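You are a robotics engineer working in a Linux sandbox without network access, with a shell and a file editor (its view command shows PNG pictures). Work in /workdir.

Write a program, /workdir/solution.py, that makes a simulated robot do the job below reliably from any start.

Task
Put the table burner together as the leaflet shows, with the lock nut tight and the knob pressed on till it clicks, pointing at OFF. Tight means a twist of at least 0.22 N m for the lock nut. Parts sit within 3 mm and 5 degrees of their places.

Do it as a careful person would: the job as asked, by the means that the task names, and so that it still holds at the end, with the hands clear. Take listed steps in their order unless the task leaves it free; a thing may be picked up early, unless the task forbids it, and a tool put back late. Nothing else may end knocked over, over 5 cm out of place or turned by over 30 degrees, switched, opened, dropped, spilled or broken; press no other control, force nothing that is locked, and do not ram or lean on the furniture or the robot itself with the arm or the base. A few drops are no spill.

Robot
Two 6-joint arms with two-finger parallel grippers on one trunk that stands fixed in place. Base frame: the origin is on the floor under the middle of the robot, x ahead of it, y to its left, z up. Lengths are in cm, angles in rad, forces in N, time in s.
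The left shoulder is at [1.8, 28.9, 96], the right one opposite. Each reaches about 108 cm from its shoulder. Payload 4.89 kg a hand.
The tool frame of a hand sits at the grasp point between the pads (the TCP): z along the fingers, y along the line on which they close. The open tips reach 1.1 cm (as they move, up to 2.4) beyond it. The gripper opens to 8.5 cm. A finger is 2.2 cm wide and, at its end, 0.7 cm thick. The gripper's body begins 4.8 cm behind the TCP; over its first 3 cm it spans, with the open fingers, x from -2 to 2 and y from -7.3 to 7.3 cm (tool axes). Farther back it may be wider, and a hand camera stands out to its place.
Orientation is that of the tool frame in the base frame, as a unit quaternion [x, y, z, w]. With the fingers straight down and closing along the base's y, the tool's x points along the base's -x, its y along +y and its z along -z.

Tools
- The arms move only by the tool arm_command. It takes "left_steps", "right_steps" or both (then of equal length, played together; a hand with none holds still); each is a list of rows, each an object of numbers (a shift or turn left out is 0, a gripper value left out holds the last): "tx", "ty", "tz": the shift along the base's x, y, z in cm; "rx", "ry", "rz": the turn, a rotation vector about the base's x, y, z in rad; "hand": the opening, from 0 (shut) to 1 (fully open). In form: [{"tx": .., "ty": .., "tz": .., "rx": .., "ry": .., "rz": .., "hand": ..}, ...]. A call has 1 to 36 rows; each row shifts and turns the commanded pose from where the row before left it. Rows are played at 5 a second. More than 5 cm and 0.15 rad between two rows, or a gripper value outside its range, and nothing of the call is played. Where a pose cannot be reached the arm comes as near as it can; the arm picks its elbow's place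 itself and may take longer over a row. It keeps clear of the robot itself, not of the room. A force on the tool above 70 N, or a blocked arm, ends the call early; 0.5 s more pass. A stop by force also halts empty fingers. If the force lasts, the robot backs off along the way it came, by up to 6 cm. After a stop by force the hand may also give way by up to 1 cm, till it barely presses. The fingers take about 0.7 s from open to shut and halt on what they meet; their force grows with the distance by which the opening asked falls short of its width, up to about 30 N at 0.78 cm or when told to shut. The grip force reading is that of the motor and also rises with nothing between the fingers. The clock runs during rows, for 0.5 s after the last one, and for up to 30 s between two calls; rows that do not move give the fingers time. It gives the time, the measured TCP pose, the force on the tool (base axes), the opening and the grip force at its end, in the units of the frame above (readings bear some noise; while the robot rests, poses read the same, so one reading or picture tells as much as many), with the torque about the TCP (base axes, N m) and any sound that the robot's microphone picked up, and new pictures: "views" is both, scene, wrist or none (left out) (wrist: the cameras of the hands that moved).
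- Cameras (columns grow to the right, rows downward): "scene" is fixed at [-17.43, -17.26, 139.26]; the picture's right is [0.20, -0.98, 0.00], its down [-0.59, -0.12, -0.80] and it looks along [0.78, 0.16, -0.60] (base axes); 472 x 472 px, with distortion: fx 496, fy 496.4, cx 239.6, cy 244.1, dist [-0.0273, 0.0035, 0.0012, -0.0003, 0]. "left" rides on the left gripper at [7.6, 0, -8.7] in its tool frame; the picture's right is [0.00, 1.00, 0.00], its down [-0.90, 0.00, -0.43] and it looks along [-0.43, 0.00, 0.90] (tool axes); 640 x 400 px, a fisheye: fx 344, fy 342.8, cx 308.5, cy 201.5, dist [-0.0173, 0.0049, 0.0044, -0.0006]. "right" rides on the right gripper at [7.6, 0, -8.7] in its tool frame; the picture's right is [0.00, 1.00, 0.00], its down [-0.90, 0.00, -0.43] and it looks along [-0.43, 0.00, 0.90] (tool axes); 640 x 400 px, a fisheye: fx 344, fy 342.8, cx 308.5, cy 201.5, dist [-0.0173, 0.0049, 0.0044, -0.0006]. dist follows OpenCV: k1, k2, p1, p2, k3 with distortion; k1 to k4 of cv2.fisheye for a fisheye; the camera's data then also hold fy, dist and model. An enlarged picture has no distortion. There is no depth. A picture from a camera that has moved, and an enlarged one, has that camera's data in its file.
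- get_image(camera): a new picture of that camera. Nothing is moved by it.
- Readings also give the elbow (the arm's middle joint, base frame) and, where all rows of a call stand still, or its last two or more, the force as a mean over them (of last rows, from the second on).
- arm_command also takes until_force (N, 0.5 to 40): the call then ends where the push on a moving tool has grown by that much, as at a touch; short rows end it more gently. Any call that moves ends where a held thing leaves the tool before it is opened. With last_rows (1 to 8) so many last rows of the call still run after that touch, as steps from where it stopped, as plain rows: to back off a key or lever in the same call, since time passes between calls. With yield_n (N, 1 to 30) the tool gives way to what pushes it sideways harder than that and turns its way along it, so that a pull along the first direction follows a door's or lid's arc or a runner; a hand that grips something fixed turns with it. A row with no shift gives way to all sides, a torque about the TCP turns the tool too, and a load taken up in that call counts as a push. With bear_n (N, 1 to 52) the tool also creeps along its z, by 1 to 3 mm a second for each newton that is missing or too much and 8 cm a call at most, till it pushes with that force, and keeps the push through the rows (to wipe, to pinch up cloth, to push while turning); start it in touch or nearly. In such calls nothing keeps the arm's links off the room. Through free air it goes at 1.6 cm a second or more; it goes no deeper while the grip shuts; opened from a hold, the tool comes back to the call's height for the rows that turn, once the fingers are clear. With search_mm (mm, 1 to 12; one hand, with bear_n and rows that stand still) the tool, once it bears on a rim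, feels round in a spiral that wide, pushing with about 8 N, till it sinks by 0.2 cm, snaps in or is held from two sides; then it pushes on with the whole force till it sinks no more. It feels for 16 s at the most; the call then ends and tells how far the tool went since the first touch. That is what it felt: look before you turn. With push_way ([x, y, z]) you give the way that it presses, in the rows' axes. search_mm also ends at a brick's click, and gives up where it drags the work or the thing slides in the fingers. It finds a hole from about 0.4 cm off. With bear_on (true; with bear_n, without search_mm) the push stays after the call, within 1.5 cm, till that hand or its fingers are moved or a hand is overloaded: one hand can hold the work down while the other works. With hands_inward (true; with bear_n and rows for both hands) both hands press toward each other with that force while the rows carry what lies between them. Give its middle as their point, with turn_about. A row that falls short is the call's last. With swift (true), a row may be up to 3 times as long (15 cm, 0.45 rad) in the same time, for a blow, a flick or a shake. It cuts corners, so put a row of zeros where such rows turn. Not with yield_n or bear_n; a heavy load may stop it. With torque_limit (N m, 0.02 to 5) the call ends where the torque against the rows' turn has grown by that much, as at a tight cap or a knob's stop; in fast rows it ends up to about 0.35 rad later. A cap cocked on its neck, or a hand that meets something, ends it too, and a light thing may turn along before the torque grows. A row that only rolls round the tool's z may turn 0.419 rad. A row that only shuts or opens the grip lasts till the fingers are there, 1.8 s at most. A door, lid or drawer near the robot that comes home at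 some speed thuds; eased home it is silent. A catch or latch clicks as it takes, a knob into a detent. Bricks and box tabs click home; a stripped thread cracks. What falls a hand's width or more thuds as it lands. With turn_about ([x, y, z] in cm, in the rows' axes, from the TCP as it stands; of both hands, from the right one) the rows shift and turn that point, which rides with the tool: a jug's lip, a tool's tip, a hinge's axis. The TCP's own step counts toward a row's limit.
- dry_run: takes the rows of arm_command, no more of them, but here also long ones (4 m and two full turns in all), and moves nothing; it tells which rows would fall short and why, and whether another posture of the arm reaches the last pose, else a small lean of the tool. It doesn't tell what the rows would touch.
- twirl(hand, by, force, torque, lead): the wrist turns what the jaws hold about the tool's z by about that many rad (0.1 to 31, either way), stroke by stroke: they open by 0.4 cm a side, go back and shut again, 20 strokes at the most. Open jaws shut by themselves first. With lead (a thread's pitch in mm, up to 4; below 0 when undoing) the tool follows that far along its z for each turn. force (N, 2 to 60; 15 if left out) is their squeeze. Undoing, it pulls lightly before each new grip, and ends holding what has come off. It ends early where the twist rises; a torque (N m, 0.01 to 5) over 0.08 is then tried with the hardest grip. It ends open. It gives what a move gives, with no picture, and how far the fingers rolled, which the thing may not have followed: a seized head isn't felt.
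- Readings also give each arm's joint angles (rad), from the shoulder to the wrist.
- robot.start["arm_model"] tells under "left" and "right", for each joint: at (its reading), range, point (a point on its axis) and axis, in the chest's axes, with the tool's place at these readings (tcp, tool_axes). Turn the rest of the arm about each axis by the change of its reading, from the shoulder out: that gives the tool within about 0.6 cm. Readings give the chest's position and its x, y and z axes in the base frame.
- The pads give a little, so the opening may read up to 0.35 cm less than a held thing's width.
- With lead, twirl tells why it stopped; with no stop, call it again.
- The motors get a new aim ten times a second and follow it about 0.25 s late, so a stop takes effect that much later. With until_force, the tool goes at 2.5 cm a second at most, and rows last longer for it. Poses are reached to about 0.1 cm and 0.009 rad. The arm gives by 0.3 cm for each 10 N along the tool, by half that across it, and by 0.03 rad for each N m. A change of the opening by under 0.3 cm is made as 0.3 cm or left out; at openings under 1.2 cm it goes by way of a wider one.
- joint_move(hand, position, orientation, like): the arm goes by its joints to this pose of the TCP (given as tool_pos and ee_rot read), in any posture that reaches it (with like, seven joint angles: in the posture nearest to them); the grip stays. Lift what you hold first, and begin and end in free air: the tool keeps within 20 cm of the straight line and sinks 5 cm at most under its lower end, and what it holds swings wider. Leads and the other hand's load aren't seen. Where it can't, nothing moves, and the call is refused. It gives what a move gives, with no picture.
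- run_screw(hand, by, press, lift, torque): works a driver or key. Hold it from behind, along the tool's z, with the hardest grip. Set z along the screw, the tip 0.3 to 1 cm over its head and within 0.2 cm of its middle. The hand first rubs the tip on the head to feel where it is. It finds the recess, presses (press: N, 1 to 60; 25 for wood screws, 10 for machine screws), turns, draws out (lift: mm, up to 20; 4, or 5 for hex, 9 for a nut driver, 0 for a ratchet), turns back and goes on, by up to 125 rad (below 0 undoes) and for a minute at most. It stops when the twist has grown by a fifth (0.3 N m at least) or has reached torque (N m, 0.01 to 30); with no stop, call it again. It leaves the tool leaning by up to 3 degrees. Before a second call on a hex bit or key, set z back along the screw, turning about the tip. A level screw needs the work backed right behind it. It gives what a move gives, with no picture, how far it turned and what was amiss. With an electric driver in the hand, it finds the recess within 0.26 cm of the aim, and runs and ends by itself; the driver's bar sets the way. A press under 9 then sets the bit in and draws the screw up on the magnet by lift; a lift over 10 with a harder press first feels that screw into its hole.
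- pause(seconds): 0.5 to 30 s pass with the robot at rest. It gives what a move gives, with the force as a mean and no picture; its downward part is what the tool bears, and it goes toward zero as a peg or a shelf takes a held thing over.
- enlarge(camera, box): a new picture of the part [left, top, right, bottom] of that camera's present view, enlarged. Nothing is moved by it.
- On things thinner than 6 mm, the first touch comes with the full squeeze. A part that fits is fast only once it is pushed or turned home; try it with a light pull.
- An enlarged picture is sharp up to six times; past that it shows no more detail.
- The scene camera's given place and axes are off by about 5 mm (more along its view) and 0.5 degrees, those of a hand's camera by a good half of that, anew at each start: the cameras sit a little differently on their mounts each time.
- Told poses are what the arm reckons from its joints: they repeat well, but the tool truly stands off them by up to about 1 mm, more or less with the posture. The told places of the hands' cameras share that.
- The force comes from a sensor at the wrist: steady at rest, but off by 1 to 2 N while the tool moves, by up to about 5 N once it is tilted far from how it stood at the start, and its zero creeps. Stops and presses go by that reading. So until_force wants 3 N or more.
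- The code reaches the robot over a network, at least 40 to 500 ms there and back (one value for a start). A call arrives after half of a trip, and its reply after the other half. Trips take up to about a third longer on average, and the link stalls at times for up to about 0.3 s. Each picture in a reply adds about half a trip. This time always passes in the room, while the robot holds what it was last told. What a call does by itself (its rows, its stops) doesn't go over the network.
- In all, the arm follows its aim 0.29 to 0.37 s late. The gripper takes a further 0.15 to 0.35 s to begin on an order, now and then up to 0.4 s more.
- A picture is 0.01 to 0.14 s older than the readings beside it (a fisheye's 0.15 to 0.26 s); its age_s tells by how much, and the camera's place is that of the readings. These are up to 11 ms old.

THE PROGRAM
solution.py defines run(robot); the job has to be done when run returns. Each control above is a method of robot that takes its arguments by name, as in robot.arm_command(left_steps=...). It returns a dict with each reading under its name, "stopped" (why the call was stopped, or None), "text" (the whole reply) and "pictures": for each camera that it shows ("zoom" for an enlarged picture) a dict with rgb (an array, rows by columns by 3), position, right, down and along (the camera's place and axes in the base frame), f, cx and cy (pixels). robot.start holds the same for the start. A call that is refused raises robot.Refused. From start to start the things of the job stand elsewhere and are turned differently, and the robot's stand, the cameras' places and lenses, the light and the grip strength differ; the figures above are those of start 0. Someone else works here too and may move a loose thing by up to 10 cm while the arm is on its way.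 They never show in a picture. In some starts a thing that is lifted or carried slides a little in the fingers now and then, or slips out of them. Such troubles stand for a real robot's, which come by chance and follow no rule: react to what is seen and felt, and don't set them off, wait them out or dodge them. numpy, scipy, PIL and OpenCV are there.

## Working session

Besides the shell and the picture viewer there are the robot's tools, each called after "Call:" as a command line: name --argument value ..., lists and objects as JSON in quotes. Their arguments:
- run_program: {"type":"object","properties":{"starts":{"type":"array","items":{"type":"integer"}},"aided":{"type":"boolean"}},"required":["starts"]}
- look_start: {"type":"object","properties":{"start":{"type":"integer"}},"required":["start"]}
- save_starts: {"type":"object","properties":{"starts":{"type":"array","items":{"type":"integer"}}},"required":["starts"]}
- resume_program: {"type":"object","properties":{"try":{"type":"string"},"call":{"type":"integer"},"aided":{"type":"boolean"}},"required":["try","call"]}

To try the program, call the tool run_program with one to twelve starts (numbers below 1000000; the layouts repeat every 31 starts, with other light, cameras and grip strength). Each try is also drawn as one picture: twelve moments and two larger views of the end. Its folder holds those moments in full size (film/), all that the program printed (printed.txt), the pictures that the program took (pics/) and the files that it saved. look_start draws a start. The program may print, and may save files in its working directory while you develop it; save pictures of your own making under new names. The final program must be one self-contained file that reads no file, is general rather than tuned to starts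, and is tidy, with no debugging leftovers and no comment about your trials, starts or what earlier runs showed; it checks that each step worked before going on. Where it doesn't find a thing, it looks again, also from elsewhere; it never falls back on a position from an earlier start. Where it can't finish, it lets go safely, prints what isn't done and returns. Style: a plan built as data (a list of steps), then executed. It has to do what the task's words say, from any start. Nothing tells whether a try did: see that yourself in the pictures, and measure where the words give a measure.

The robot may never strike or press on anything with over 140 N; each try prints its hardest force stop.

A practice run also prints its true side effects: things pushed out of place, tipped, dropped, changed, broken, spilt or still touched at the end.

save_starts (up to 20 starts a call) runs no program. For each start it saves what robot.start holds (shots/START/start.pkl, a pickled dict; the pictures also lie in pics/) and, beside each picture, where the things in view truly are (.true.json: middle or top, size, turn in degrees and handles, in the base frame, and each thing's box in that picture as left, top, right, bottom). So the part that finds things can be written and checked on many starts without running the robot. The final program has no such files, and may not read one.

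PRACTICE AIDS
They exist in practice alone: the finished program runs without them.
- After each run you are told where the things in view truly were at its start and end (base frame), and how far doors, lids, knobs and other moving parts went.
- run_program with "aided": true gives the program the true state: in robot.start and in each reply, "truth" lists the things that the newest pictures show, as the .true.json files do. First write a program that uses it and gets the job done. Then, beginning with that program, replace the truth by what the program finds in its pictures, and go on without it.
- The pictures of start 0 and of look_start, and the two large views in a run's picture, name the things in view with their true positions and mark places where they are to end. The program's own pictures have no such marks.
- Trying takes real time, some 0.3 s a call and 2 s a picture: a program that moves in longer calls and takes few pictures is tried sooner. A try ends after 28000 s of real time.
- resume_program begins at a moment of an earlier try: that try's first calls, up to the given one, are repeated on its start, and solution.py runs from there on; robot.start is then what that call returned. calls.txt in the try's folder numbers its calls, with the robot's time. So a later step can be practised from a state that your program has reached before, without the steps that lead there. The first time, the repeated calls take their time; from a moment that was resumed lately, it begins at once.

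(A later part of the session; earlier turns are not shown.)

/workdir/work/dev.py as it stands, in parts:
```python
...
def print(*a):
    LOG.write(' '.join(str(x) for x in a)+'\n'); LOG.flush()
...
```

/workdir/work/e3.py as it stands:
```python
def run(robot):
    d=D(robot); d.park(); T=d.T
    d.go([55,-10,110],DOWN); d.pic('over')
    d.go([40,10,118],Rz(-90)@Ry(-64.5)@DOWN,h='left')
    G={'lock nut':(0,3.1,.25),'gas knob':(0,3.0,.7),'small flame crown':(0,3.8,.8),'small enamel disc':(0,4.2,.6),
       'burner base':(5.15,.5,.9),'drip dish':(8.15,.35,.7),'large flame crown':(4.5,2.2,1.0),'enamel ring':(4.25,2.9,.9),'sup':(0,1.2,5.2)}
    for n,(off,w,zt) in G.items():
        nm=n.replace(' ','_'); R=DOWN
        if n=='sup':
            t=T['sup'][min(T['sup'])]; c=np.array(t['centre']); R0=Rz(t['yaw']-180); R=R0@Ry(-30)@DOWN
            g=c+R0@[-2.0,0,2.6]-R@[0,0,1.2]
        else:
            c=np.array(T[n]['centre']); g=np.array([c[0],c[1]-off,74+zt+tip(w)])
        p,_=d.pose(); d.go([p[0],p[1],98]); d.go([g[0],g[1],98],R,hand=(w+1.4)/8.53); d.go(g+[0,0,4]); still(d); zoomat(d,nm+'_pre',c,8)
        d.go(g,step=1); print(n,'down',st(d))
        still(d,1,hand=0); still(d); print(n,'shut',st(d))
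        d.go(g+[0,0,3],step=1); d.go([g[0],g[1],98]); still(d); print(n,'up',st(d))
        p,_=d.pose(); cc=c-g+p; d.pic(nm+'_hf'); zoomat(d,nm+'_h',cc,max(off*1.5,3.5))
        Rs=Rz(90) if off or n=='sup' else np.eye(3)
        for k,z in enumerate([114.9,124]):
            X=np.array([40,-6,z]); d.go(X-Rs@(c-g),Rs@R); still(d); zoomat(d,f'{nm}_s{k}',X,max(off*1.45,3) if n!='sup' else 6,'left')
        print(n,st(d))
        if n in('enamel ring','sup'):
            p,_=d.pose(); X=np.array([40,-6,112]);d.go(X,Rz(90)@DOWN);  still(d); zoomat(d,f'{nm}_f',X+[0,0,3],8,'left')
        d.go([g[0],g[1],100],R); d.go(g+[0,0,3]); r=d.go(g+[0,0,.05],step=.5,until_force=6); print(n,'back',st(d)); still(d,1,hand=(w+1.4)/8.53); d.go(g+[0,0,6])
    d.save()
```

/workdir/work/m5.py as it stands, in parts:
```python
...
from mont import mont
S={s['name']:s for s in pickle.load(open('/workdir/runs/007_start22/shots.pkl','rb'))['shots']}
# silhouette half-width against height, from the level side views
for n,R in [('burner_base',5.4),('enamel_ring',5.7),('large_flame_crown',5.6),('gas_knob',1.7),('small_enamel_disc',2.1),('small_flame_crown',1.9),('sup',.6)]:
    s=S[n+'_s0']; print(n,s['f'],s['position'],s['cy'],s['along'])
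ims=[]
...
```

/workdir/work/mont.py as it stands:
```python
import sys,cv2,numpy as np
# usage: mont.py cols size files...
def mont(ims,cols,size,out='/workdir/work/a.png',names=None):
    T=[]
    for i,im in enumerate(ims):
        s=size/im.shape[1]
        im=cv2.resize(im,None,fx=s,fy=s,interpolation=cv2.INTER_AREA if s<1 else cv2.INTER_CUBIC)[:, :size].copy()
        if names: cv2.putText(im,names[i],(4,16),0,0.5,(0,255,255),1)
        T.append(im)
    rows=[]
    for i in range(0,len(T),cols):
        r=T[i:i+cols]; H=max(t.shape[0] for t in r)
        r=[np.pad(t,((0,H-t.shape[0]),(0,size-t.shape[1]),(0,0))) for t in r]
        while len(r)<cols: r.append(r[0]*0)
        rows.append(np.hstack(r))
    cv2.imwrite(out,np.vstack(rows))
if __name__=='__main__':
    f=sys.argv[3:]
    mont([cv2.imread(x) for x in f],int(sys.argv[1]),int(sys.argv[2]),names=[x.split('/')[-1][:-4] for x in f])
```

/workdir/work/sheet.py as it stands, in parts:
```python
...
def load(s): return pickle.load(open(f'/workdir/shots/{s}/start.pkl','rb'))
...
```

View /workdir/work/a.png

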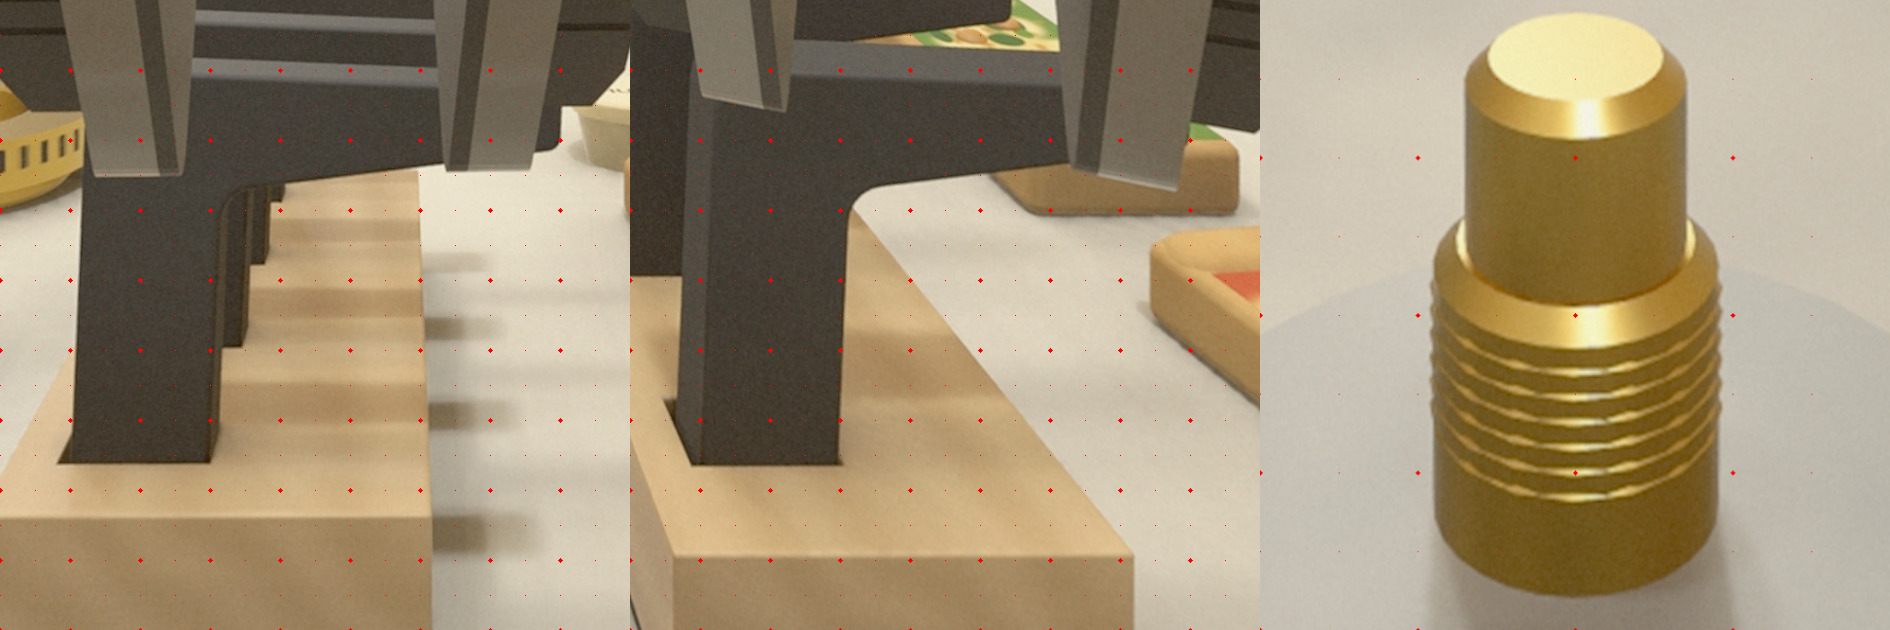

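```bash
mkdir -p /workdir/src; cd /workdir/src; cat > a_geometry.py <<'E'
"""Puts the table burner together with the right hand, guided by that hand's camera.

Lengths are in cm, angles in degrees unless named otherwise, poses are 4 x 4 matrices.
"""
from dataclasses import dataclass, replace

import cv2
import numpy as np
from scipy.spatial.transform import Rotation

# ---------------------------------------------------------------------------------------------
# Poses
# ---------------------------------------------------------------------------------------------

DOWN = np.diag([-1.0, 1.0, -1.0, 1.0])


def shift(x=0.0, y=0.0, z=0.0):
    pose = np.eye(4)
    pose[:3, 3] = x, y, z
    return pose


def turn(axis, degrees):
    pose = np.eye(4)
    pose[:3, :3] = Rotation.from_euler(axis, degrees, degrees=True).as_matrix()
    return pose


def twist(values):
    """The pose(s) of a shift followed by a rotation vector in degrees."""
    values = np.asarray(values, float)
    pose = np.tile(np.eye(4), values.shape[:-1] + (1, 1))
    pose[..., :3, :3] = Rotation.from_rotvec(np.radians(values[..., 3:])).as_matrix()
    pose[..., :3, 3] = values[..., :3]
    return pose


def untwist(pose):
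    return np.r_[pose[:3, 3], np.degrees(Rotation.from_matrix(pose[:3, :3]).as_rotvec())]


def inverse(pose):
    return np.linalg.inv(pose)


def apply(pose, points):
    return np.asarray(points, float) @ np.swapaxes(pose[..., :3, :3], -1, -2) + (
        pose[:3, 3] if pose.ndim == 2 else pose[:, None, :3, 3])


def place(pose):
    return pose[:3, 3].copy()


def moved_to(pose, point):
    return shift(*(np.asarray(point) - place(pose))) @ pose


def heading(pose):
    return np.degrees(np.arctan2(pose[1, 0], pose[0, 0]))


def lean(pose):
    return np.degrees(np.arccos(np.clip(pose[2, 2], -1, 1)))


def wrap(degrees):
    return (degrees + 180.0) % 360.0 - 180.0


def apart(a, b):
    """The level distance between two poses."""
    return float(np.linalg.norm(a[:2, 3] - b[:2, 3]))


# ---------------------------------------------------------------------------------------------
# Shapes: the edges that show in a picture and the solid that hides them
# ---------------------------------------------------------------------------------------------

def circle(radius, z, count=None, centre=(0.0, 0.0)):
    """Edge samples of a level circle, each a point and a tangent."""
    angle = np.linspace(0, 2 * np.pi, count or int(36 + 9 * radius), endpoint=False)
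    cos, sin, zero = np.cos(angle), np.sin(angle), np.zeros_like(angle)
    return np.c_[centre[0] + radius * cos, centre[1] + radius * sin, zero + z, -sin, cos, zero]


def line(start, end, gap=0.2):
    start, end = np.array(start, float), np.array(end, float)
    length = np.linalg.norm(end - start)
    count = max(2, round(length / gap))
    margin = min(0.3, 0.15 / length)
    points = start + np.linspace(margin, 1 - margin, count)[:, None] * (end - start)
    return np.c_[points, np.tile((end - start) / length, (count, 1))]


def loop(corners, gap=0.2):
    return np.vstack([line(a, b, gap) for a, b in zip(corners, corners[1:] + corners[:1])])


def rectangle(x, y, z):
    return [(x, y, z), (-x, y, z), (-x, -y, z), (x, -y, z)]


def carried(pose, edges):
    return np.c_[apply(pose, edges[:, :3]), edges[:, 3:] @ pose[:3, :3].T]


class Section:
    """A polygon in a plane that tells which points lie inside it."""
    GRID = 0.02

    def __init__(self, corners):
        corners = np.array(corners, float)
        self.low = corners.min(0) - 0.1
        cells = np.round((corners - self.low) / self.GRID).astype(np.int32)
        mask = np.zeros(cells.max(0)[::-1] + 5, np.uint8)
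        cv2.fillPoly(mask, [cells], 1)
        self.mask = cv2.erode(mask, np.ones((3, 3), np.uint8)).astype(bool)

    def holds(self, a, b):
        column = np.clip(np.round((a - self.low[0]) / self.GRID), 0, self.mask.shape[1] - 1)
        row = np.clip(np.round((b - self.low[1]) / self.GRID), 0, self.mask.shape[0] - 1)
        return self.mask[row.astype(int), column.astype(int)]


class Round:
    """A turned part, by its profile of (radius, height) corners; its origin is under its middle."""
    symmetric = True

    def __init__(self, profile, rims, colour, face):
        self.section = Section([(r if r else -0.1, z) for r, z in profile])
        self.radius, self.height = np.max(profile, axis=0)
        self.edges = np.vstack([circle(*profile[index]) for index in rims])
        self.colour = colour
        self.face = np.vstack([circle(r, z, 9)[:, :3] for r, z in face])
        self.middle = np.array([0.0, 0.0, self.height / 2])
        self.boxes = None

    def holds(self, points):
        return self.section.holds(np.hypot(points[..., 0], points[..., 1]), points[..., 2])

    def distance(self, points):
        return np.maximum(np.hypot(points[:, 0], points[:, 1]) - self.radius, points[:, 2] - self.height)


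def box_distance(points, middle, half):
    return (np.abs(points - middle) - half).max(-1)


class Support:
    """An L-shaped pan support; its origin is under its leg and its arm points along x."""
    symmetric = False
    colour = "black"
    HALF = 0.6
    OUTLINE = [(-1.0, 0.0), (-1.0, 6.9), (-0.85, 7.25), (-0.5, 7.4), (5.7, 7.4), (5.8, 7.3), (5.8, 6.5),
               (5.7, 6.42), (1.35, 5.75), (1.0, 5.35), (1.0, 0.0)]

    def __init__(self):
        self.section = Section(self.OUTLINE)
        sides = [loop([(x, y, z) for x, z in self.OUTLINE], 0.25) for y in (-self.HALF, self.HALF)]
        across = [line((x, -self.HALF, z), (x, self.HALF, z), 0.05)
                  for x, z in [(-1.0, 0.0), (1.0, 0.0), (5.77, 7.37)]]
        self.edges = np.vstack(sides + across)
        self.face = np.array([(x, 0.0, 7.4) for x in np.linspace(0, 5.2, 8)]
                             + [(-1.0, 0.0, z) for z in np.linspace(2.6, 6.4, 6)])
        self.middle = np.array([2.0, 0.0, 4.4])
        self.radius, self.height = 4.6, 7.4

    def holds(self, points):
        return (np.abs(points[..., 1]) < self.HALF - 0.02) & self.section.holds(points[..., 0], points[..., 2])

    def distance(self, points):
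        return box_distance(points, (2.4, 0, 3.7), (3.4, self.HALF, 3.7))


class Block:
    """The drying block; its origin is on the table under the middle of its row of slots."""
    symmetric = False
    colour = "wood"
    SLOTS = [shift(0.0, y, 0.6) @ turn("y", 2.0) for y in (-6.6, -2.2, 2.2, 6.6)]
    MIDDLE, HALF = np.array([1.1, 0.0, 1.2]), np.array([3.0, 8.8, 1.2])

    def __init__(self):
        boxes = [loop(rectangle(3.0, 8.8, z), 0.4) for z in (0.0, 2.4)]
        self.edges = carried(shift(1.1), np.vstack(boxes))
        self.face = np.array([(x, y, 2.4) for x in (-1.4, 1.0, 3.4) for y in (-8.2, -4.4, 0.0, 4.4, 8.2)])
        self.middle = np.array([1.5, 0.0, 4.0])
        self.radius, self.height = 10.5, 2.4

    def holds(self, points):
        return self.distance(points) < -0.02

    def distance(self, points):
        return box_distance(points, self.MIDDLE, self.HALF)


class Body:
    """The burner body; its origin is on its top plate under the stem, and OFF lies along y."""
    symmetric = False
    colour = "black"
    HEIGHT = 6.0
    SPINDLE = shift(0.0, -12.82, 0.0)
    SOCKET_TOP = 1.8
    SOCKETS = [turn("z", angle) @ shift(10.5) @ turn("z", 180) for angle in (45, 135, -45, -135)]
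    MIDDLE, HALF = np.array([0.0, -2.5, -3.0]), np.array([11.5, 13.5, 3.0])
    BOSS = [(-0.1, 0.0), (2.97, 0.0), (2.97, 0.63), (2.8, 0.8), (0.9, 0.8), (0.9, 2.2), (0.7, 2.4),
            (0.7, 3.45), (0.55, 3.6), (-0.1, 3.6)]

    def __init__(self):
        self.section = Section(self.BOSS)
        outer, inner = (1.452, 1.052), (1.035, 0.635)
        socket = np.vstack([loop(rectangle(*outer, self.SOCKET_TOP)), loop(rectangle(*inner, self.SOCKET_TOP), 0.3),
                            loop(rectangle(*outer, 0.0), 0.3)]
                           + [line((x, y, 0.0), (x, y, z), 0.4) for x, y, z in rectangle(*outer, self.SOCKET_TOP)])
        self.edges = np.vstack([carried(pose, socket) for pose in self.SOCKETS]
                               + [circle(2.8, 0.8), circle(0.55, 3.6, 20),
                                  circle(0.9, 0.13, 30, self.SPINDLE[:2, 3])])
        self.face = np.vstack([apply(pose, rectangle(1.2, 0.8, self.SOCKET_TOP)) for pose in self.SOCKETS])
        self.middle = np.zeros(3)
        self.radius, self.height = 12.0, 3.6

    def holds(self, points):
        inside = box_distance(points, self.MIDDLE, self.HALF) < -0.03
        inside |= self.section.holds(np.hypot(points[..., 0], points[..., 1]), points[..., 2])
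        x, y = np.abs(points[..., 0]), np.abs(points[..., 1])
        along, across = np.abs((x + y) * 0.5 ** 0.5 - 10.5), np.abs(x - y) * 0.5 ** 0.5
        return inside | ((along < 1.43) & (across < 1.03) & ((along > 1.06) | (across > 0.66))
                         & (np.abs(points[..., 2] - 0.89) < 0.89))

    def distance(self, points):
        solids = [(self.MIDDLE, self.HALF), ((0, 0, 1.8), (0.9, 0.9, 1.8)), ((0, -12.8, 0.7), (0.4, 0.4, 0.7)),
                  ((0, 12.0, -3.0), (7.0, 1.5, 0.8))]
        sockets = [box_distance(apply(inverse(pose), points), (0, 0, 0.9), (1.45, 1.05, 0.9)) for pose in self.SOCKETS]
        return np.min([box_distance(points, *solid) for solid in solids] + sockets, axis=0)


def fingertip(width):
    """How far the fingertips reach beyond the TCP at this opening."""
    return 2.42 - 5.715 * (1 - np.sqrt(1 - ((width / 2 - 0.62) / 5.715) ** 2))


class Gripper:
    """The hand at one opening, in the tool's frame."""

    def __init__(self, width):
        self.half, self.tip = width / 2, fingertip(width)

    def holds(self, points):
        x, y, back = np.abs(points[..., 0]), np.abs(points[..., 1]) - self.half, self.tip - points[..., 2]
        finger = (x < 1.2) & (y > -0.05) & (y < 1.5) & (back > -0.1)
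        link = (x < 2.1) & (back > 3.7) & (y < 2.4 + 0.8 * (back - 3.7)) & (y > -0.1 - 0.8 * np.maximum(back - 4.8, 0))
        return finger | (link & (y < 6.5)) | ((x < 3.7) & (y + self.half < 4.4) & (points[..., 2] < -7.0))

    def surface(self):
        """Points on the outside of the fingers, the links, the palm and the camera."""
        finger = [(x, self.half + y, self.tip - back) for x in np.linspace(-1.1, 1.1, 5)
                  for y, back in [(0, 0), (0.7, 0), (1.35, 0.7), (1.35, 2.0), (1.4, 3.7)]]
        link = [(x, self.half + y, self.tip - back) for x in (-2, 0, 2) for y, back in [(2.4, 4.2), (4.5, 7), (6, 9)]]
        palm = [(x, y, -7.0) for x in (-3.7, 3.7) for y in (0, 2, 4)]
        camera = [(x, y, -7.0) for x in (6.0, 8.0, 10.0) for y in (0, 2.5)]
        half = np.array(finger + link + palm + camera)
        return np.vstack([half, half * (1, -1, 1)])


SHAPES = {
    "body": Body(),
    "block": Block(),
    "support": Support(),
    "drip dish": Round([(3.07, 0), (3.07, 0.25), (7.7, 0.6), (8.0, 0.8), (8.0, 1.4), (8.31, 1.4), (8.31, 0.6),
                        (7.9, 0.25), (4.0, 0)], [1, 4, 5], "blue", [(4.5, 0.35), (6.5, 0.5)]),
    "burner base": Round([(0.94, 0), (0.94, 0.5), (4.91, 0.5), (4.91, 1.9), (5.0, 2.0), (5.41, 2.0), (5.41, 0.3),
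                          (5.1, 0)], [1, 2, 4, 5, 6], "grey", [(2.0, 0.5), (3.5, 0.5)]),
    "lock nut": Round([(0.95, 0), (0.95, 1.2), (1.53, 1.2), (1.59, 1.1), (1.59, 0.1), (1.53, 0)],
                      [0, 1, 2, 4], "orange", [(1.15, 1.2), (1.3, 1.2)]),
    "small flame crown": Round([(0.75, 0.1), (0.75, 1.2), (1.3, 1.2), (1.3, 1.9), (1.4, 2.0), (1.9, 2.0), (1.9, 0.4),
                                (1.6, 0), (0.85, 0)], [0, 1, 3, 4, 5, 6], "brass", [(1.5, 2.0), (1.7, 2.0)]),
    "small enamel disc": Round([(0, 0), (0, 1.5), (1.9, 1.5), (2.1, 1.3), (2.1, 0.62), (1.22, 0.62), (1.22, 0)],
                               [2, 3, 4], "black", [(0.8, 1.5), (1.6, 1.5)]),
    "large flame crown": Round([(3.6, 0), (3.6, 2.0), (3.7, 2.1), (5.6, 2.1), (5.6, 0.7), (4.8, 0.7), (4.8, 0)],
                               [0, 2, 3, 4], "brass", [(4.2, 2.1), (5.1, 2.1)]),
    "enamel ring": Round([(3.0, 0), (3.0, 1.3), (3.2, 1.5), (5.5, 1.5), (5.7, 1.3), (5.7, 0.6), (3.48, 0.6),
                          (3.48, 0)], [0, 1, 2, 3, 4, 5], "black", [(3.8, 1.5), (5.0, 1.5)]),
    "gas knob": Round([(0, 0), (0, 2.3), (1.3, 2.3), (1.5, 2.1), (1.6, 0.6), (1.8, 0.4), (1.8, 0)],
                      [2, 3, 5, 6], "black", [(0.7, 2.3), (1.1, 2.3)]),
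}


@dataclass
class Thing:
    """A shape at a pose, with how well the last picture bore that out (0 to 1)."""
    shape: object
    pose: np.ndarray
    match: float = 0.0

    def middle(self):
        return apply(self.pose, self.shape.middle)


E
cat > b_vision.py <<'E'
# ---------------------------------------------------------------------------------------------
# Seeing: shapes are laid over the edges and colours of a picture
# ---------------------------------------------------------------------------------------------

def camera_pose(picture):
    pose = np.eye(4)
    axes = np.c_[picture["right"], picture["down"], picture["along"]]
    pose[:3, :3] = Rotation.from_matrix(axes).as_matrix()
    pose[:3, 3] = picture["position"]
    return pose


class Lens:
    def __init__(self, picture):
        self.focal = np.array([picture["f"], picture.get("fy", picture["f"])])
        self.centre = np.array([picture["cx"], picture["cy"]])
        self.fisheye = picture["dist"] if picture.get("model") == "fisheye" else None
        self.size = np.array(picture["rgb"].shape[1::-1])

    def project(self, points):
        if self.fisheye is None:
            return points[..., :2] / np.maximum(points[..., 2:], 0.1) * self.focal + self.centre
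        radius = np.hypot(points[..., 0], points[..., 1]) + 1e-9
        angle = np.arctan2(radius, points[..., 2])
        bent = angle * np.polyval(np.r_[self.fisheye[::-1], 1.0], angle ** 2)
        return points[..., :2] * (bent / radius)[..., None] * self.focal + self.centre


class View:
    """A picture of the hand camera, with the hand as it stood."""
    WAYS = 8

    def __init__(self, picture, mount, hand):
        self.lens, self.told, self.hand = Lens(picture), camera_pose(picture), hand
        self.camera = self.told @ mount
        self.image = cv2.GaussianBlur(picture["rgb"].astype(np.float32), (0, 0), 0.8)
        sample = self.image[::4, ::4].reshape(-1, 3)
        self.white = np.median(sample[sample[:, 2] >= np.percentile(sample[:, 2], 75)], axis=0)
        self.maps = {}

    def project(self, points):
        return self.lens.project(apply(inverse(self.camera), points))

    def scale(self, point):
        """Pixels to a cm at this point."""
        return self.lens.focal[0] / np.linalg.norm(point - place(self.camera))

    def inside(self, pixels):
        return np.all((pixels > 3) & (pixels < self.lens.size - 4), axis=-1)

    def cells(self, pixels):
        cell = np.clip(np.round(pixels), 0, self.lens.size - 1).astype(int)
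        return cell[..., 1], cell[..., 0]

    def sees(self, points, things):
        """Which of the points are in the picture and hidden neither by the things nor by the hand."""
        rays = place(self.camera) - points
        length = np.linalg.norm(rays, axis=1, keepdims=True)
        steps = np.r_[np.arange(0.08, 3, 0.08), np.arange(3, 14, 0.2)]
        near = points[:, None] + np.minimum(steps, length)[..., None] * (rays / length)[:, None]
        free = self.inside(self.project(points))
        for thing in things:
            free &= ~thing.shape.holds(apply(inverse(thing.pose), near)).any(1)
        far = place(self.camera) - np.minimum(np.arange(3, 18, 0.2), length)[..., None] * (rays / length)[:, None]
        return free & ~self.hand.shape.holds(apply(inverse(self.hand.pose), far)).any(1)

    def coloured(self, colour):
        """Where the picture has this colour, as judged against its white."""
        if colour not in self.maps:
            tone = np.log(self.image / self.white + 0.05)
            warm, red = tone[..., 0] - tone[..., 2], tone[..., 0] - tone[..., 1]
            light = np.exp(tone[..., 1])
            self.maps[colour] = {
                "blue": lambda: warm < -0.4,
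                "brass": lambda: (warm > 0.45) & (red < 0.36 * warm) & (light > 0.25),
                "orange": lambda: (warm > 0.45) & (red > 0.36 * warm) & (red < 0.85 * warm),
                "wood": lambda: (warm > 0.25) & (warm < 0.95) & (red > 0.2 * warm) & (red < 0.6 * warm),
                "grey": lambda: (np.abs(warm + 0.08) < 0.25) & (light > 0.35),
                "black": lambda: (light < 0.62) & (np.abs(warm + 0.1) < 0.42),
            }[colour]()
        return self.maps[colour]

    def edge_maps(self, tolerance):
        """For each of WAYS directions, how strong an edge lies within about `tolerance` pixels."""
        if "edges" not in self.maps:
            dx, dy = (cv2.Sobel(self.image, cv2.CV_32F, *order) / 8 for order in ((1, 0), (0, 1)))
            cos, sin = (dx * dx - dy * dy).mean(2), (2 * dx * dy).mean(2)
            size = np.hypot(cos, sin) ** 0.5 / (self.image.mean(2) + 25)
            normal = np.arctan2(sin, cos) / 2
            column, row = np.meshgrid(*(np.arange(n, dtype=np.float32) for n in self.lens.size))
            crest = np.ones(size.shape, bool)
            for side in (-1, 1):
                crest &= size >= cv2.remap(size, column + side * np.cos(normal), row + side * np.sin(normal),
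                                           cv2.INTER_LINEAR)
            strength = edge_strength(size) * crest
            self.maps["edges"] = [strength * np.cos(normal - np.pi * way / self.WAYS) ** 16
                                  for way in range(self.WAYS)]
        reach = max(1, round(tolerance))
        if reach not in self.maps:
            disc = cv2.getStructuringElement(cv2.MORPH_ELLIPSE, (2 * reach + 1,) * 2)
            self.maps[reach] = np.array([cv2.GaussianBlur(cv2.dilate(way.astype(np.float32), disc), (0, 0), reach * 0.7)
                                         for way in self.maps["edges"]])
        return self.maps[reach]

    def edge_score(self, poses, edges, tolerance):
        """How well the edges fit the picture at each of the poses."""
        relative = inverse(self.camera) @ poses
        pixels = self.lens.project(apply(relative, edges[:, :3]))
        ahead = self.lens.project(apply(relative, edges[:, :3] + 0.05 * edges[:, 3:])) - pixels
        way = np.round(np.arctan2(-ahead[..., 0], ahead[..., 1]) / np.pi * self.WAYS).astype(int) % self.WAYS
        return (self.edge_maps(tolerance)[(way,) + self.cells(pixels)] * self.inside(pixels)).mean(-1)

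    def crossings(self, pixels, normals, reach):
        """Offsets and strengths of the edges met along each normal."""
        offsets = np.arange(-reach - 1, reach + 1.01, 0.5)
        profile = 0
        for aside in (-1.5, 0, 1.5):
            at = pixels[:, None] + offsets[:, None] * normals[:, None] + aside * (normals[:, None, ::-1] * (1, -1))
            at = at.astype(np.float32)
            profile = profile + cv2.remap(self.image, at[..., 0], at[..., 1], cv2.INTER_LINEAR,
                                          borderMode=cv2.BORDER_REPLICATE) / 3
        slope = np.sqrt(np.square(profile[:, 2:] - profile[:, :-2]).mean(2))
        before, here, after = slope[:, :-2], slope[:, 1:-1], slope[:, 2:]
        peak = (here > before) & (here >= after)
        fine = 0.25 * (before - after) / np.minimum(before - 2 * here + after, -1e-6) * peak
        return offsets[2:-2] + fine, peak * edge_strength(here / (profile[:, 2:-2].mean(2) + 25))


def edge_strength(contrast):
    return np.clip((contrast - 0.012) / 0.035, 0, 1)


def visible_edges(view, thing, others):
    edges = thing.shape.edges
    return edges[view.sees(apply(thing.pose, edges[:, :3]), [thing] + list(others))]


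def colour_share(view, thing, others=()):
    """The share of the thing's visible face that has its colour."""
    points = apply(thing.pose, thing.shape.face)
    points = points[view.sees(points, others)]
    if len(points) < 3:
        return 0.0
    return float(view.coloured(thing.shape.colour)[view.cells(view.project(points))].mean())


def refine(views, thing, spread, others=(), start=None, widths=(4, 2, 1.2, 0.8), mount_spread=None):
    """Fits the thing's pose, and if asked the camera's mount, to the edges in the views.

    `spread` is how far the pose may differ from the thing's, along and about its own axes.
    Returns the fitted thing and the change of the mount.
    """
    prior = np.r_[spread, np.zeros(6) if mount_spread is None else mount_spread]
    free = np.flatnonzero(prior)
    stiffness = np.diag(prior[free] ** -2.0)
    state = np.r_[np.zeros(6) if start is None else start, np.zeros(6)]
    shown = [visible_edges(view, replace(thing, pose=thing.pose @ twist(state[:6])), others) for view in views]
    sights = [(view, edges) for view, edges in zip(views, shown) if len(edges)]
    if sum(map(len, shown)) < 12:
        return replace(thing, match=0.0), np.eye(4)

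    def pixels(values, ahead=0.0):
        pose = thing.pose @ twist(values[:6])
        return [view.lens.project(apply(inverse(view.camera @ twist(values[6:])) @ pose,
                                        edges[:, :3] + ahead * edges[:, 3:])) for view, edges in sights]

    for width in widths:
        now = pixels(state)
        normals = [(b - a)[:, ::-1] * (1, -1) for a, b in zip(now, pixels(state, 0.02))]
        normals = [n / (np.linalg.norm(n, axis=1, keepdims=True) + 1e-12) for n in normals]
        found = [view.crossings(p, n, int(3 * width) + 1) for (view, _), p, n in zip(sights, now, normals)]
        offset, strength = (np.vstack(part) for part in zip(*found))
        slopes = np.array([((np.vstack(pixels(state + 1e-3 * np.eye(12)[i])) - np.vstack(now))
                            * np.vstack(normals)).sum(1) / 1e-3 for i in free]).T
        step = np.zeros(len(free))
        for _ in range(8):
            pull = strength * np.exp(-0.5 * ((offset - (slopes @ step)[:, None]) / width) ** 2)
            total = pull.sum(1)
            aim, weight = (pull * offset).sum(1) / (total + 1e-9), total / (total + 0.2) / (2 + width)
            step = np.linalg.solve(slopes.T @ (slopes * weight[:, None]) + stiffness,
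                                   slopes.T @ (weight * aim) - stiffness @ state[free])
        state[free] += step
    close = np.sqrt(strength) * np.exp(-0.5 * ((offset - (slopes @ step)[:, None]) / 1.3) ** 2)
    return Thing(thing.shape, thing.pose @ twist(state[:6]), float(close.max(1).mean())), twist(state[6:])


def track(view, thing, spread, others=()):
    """Finds the thing near its pose: tries many poses within the spread and refines the best."""
    spread = np.array(spread, float)
    edges = visible_edges(view, thing, others)
    if len(edges) < 12:
        return replace(thing, match=0.0)
    edges = edges[::max(1, len(edges) // 120)]
    random = np.random.default_rng(0)
    tolerance = np.clip(view.scale(thing.middle()) * spread[:3].max() / 12, 1, 7)
    trials = random.normal(size=(3000, 6)) * spread * random.uniform(0.2, 1.2, (3000, 1))
    starts = [np.zeros(6)]
    score = view.edge_score(thing.pose @ twist(trials), edges, tolerance)
    for _ in range(4):
        best = trials[score.argmax()]
        nearby = best + random.normal(size=(300, 6)) * spread / 6
        starts.append(nearby[view.edge_score(thing.pose @ twist(nearby), edges, tolerance).argmax()])
        score[np.linalg.norm((trials - best) / np.maximum(spread, 1e-9), axis=1) < 0.6] = 0
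    widths = (1.5 * tolerance + 1, tolerance / 2 + 1, 1.5, 1.0)
    fits = [refine([view], thing, spread, others, start, widths)[0] for start in starts]
    best = max(fits, key=lambda fit: fit.match)
    return refine([view], thing, spread, others, untwist(inverse(thing.pose) @ best.pose), (1.2, 0.8))[0]


def search(view, shape, height, headings=(0.0,), others=(), count=3):
    """The best places in the whole view for the shape standing upright at this height."""
    pitch = 0.3 if shape.symmetric else 0.6
    eye = place(view.camera)
    x, y = np.meshgrid(np.arange(15, 105, pitch), np.arange(-35, 30, pitch))
    spots = np.c_[x.ravel(), y.ravel(), np.full(x.size, height)]
    spots = spots[view.inside(view.project(spots + shape.middle * (0, 0, 1)))]
    painted = view.coloured(shape.colour)
    tolerance = view.lens.focal[0] / (eye[2] - height) * pitch * 0.5
    upper = shape.edges[shape.edges[:, 2] > (shape.height - 0.25 if shape.symmetric else 1.0)]
    upper = upper[::max(1, len(upper) // 50)]
    poses, scores = [], []
    for angle in headings:
        turned = turn("z", angle)
        face = apply(turned, shape.face)
        kept = spots[painted[view.cells(view.project(spots[:, None] + face[::5]))].mean(1) > 0.2]
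        share = painted[view.cells(view.project(kept[:, None] + face))].mean(1)
        kept, share = kept[share > 0.35], share[share > 0.35]
        trial = np.tile(turned, (len(kept), 1, 1))
        trial[:, :3, 3] = kept
        poses.append(trial)
        scores.append(view.edge_score(trial, upper, tolerance) * (0.5 + 0.5 * share))
    poses, scores = np.vstack(poses), np.concatenate(scores)
    spread = (0.5, 0.5, 0.4, 0, 0, 0 if shape.symmetric else 4)
    found = []
    while len(found) < count and len(scores) and scores.max() > 0.15:
        pose = poses[scores.argmax()]
        scores[np.linalg.norm(poses[:, :2, 3] - pose[:2, 3], axis=1) < 1.5] = 0
        thing = refine([view], Thing(shape, pose), spread, others, widths=(2 * tolerance, tolerance, 1.0))[0]
        seen = len(visible_edges(view, thing, others)) / len(shape.edges)
        trust = (0.5 + 0.5 * colour_share(view, thing, others)) * min(1.0, seen / 0.45)
        found.append(replace(thing, match=thing.match * trust))
    return sorted(found, key=lambda thing: -thing.match)


E
cd ../work; cat > lib.py <<'E'
import pickle,json,glob,time
src=''.join(open(f).read() for f in sorted(glob.glob('/workdir/src/[ab]_*.py')))
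exec(compile(src,'/workdir/work/_ab.py','exec')); open('/workdir/work/_ab.py','w').write(src)
from mont import mont
np.set_printoptions(precision=2,suppress=True,linewidth=170)
def toolpose(p,q):
    T=np.eye(4); T[:3,:3]=Rotation.from_quat(q).as_matrix(); T[:3,3]=p; return T
def overlay(view,things,others=(),im=None,k=1):
    if im is None: im=cv2.resize((255*(view.image[...,::-1]/255)**.75).astype(np.uint8),None,fx=k,fy=k,interpolation=cv2.INTER_CUBIC)
    for t in things:
        for u in view.project(apply(t.pose,visible_edges(view,t,others)[:,:3])):
            u=np.round((u+.5)*k-.5).astype(int); cv2.circle(im,tuple(map(int,u)),1,(0,255,0),-1)
    return im
def truth(s):
    T={}
    for c in ['scene','left','right']:
        for x in json.load(open(f'/workdir/shots/{s}/pics/000_{c}.true.json'))['things']:
            if x['name']=='pan support': T.setdefault('sup',{})[round(x['centre'][1])]=x
            else: T[x['name']]=x
    return T
E
cat > t1.py <<'E'
from lib import *
D=pickle.load(open('/workdir/runs/007_start22/shots.pkl','rb')); S={s['name']:s for s in D['shots']}
mount=twist([-0.134,0.205,-0.306,*np.degrees([0.005,0.006,0.])])
G={'lock nut':(0,3.1,.25),'gas knob':(0,3.0,.7),'small flame crown':(0,3.8,.8),'small enamel disc':(0,4.2,.6),
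       'burner base':(5.15,.5,.9),'drip dish':(8.15,.35,.7),'large flame crown':(4.5,2.2,1.0),'enamel ring':(4.25,2.9,.9)}
def V(s):
    T=np.eye(4); T[:3,:3]=s['pose'][1]; T[:3,3]=s['pose'][0]
    return View(s,mount,Thing(Gripper(s['width']),T))
ims=[]
for n,(off,w,zt) in G.items():
    nm=n.replace(' ','_'); v=V(S[nm+'_pre']); t0=time.time()
    t=track(v,Thing(SHAPES[n],shift(*D['T'][n]['centre'][:2],74)),(.6,.6,.1,0,0,0)); print(n,place(t.pose),round(t.match,2),colour_share(v,t),round(time.time()-t0,2))
    v=V(S[nm+'_h']); e=Thing(SHAPES[n],shift(*(place(v.hand.pose)+[0,off,-zt-fingertip(w)])))
    t=track(v,e,(.4,.3,.4,6,6,0)); print('   hand',untwist(inverse(e.pose)@t.pose),round(t.match,2),colour_share(v,t))
    ims.append(overlay(v,[t]))
mont(ims,4,480)
E
python3 t1.py
```

```text
lock nut [ 40.94 -14.56  74.05] 0.87 1.0 0.49
   hand [ 0.03 -0.01  0.12  0.38 -1.2   0.  ] 0.78 1.0
gas knob [ 39.18 -21.14  74.08] 0.84 0.8888888888888888 0.44
   hand [-0.08 -0.02  0.22 -0.03  0.18  0.  ] 0.86 0.5
small flame crown [ 74.51 -22.37  74.08] 0.96 1.0 0.55
   hand [0.02 0.03 0.17 0.24 0.13 0.  ] 0.95 1.0
small enamel disc [ 80.26 -20.52  74.14] 0.73 0.6666666666666666 0.33
   hand [-0.04  0.    0.22  0.44 -0.46  0.  ] 0.79 0.3333333333333333
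burner base [ 29.43 -17.29  74.13] 0.84 1.0 0.43
   hand [-0.11 -0.1   0.1  -0.44 -0.12  0.  ] 0.93 1.0
drip dish [32.23  2.52 74.13] 0.94 1.0 0.38
   hand [ 0.06 -0.27 -0.68 -4.73  0.39  0.  ] 0.86 1.0
large flame crown [78.3   6.44 74.14] 0.9 1.0 0.37
   hand [-0.06  0.03  0.21 -0.36  0.09  0.  ] 0.92 1.0
enamel ring [77.47 -9.35 74.16] 0.83 1.0 0.37
   hand [-0.07 -0.03  0.19  0.02 -0.04  0.  ] 0.86 0.8333333333333334
```

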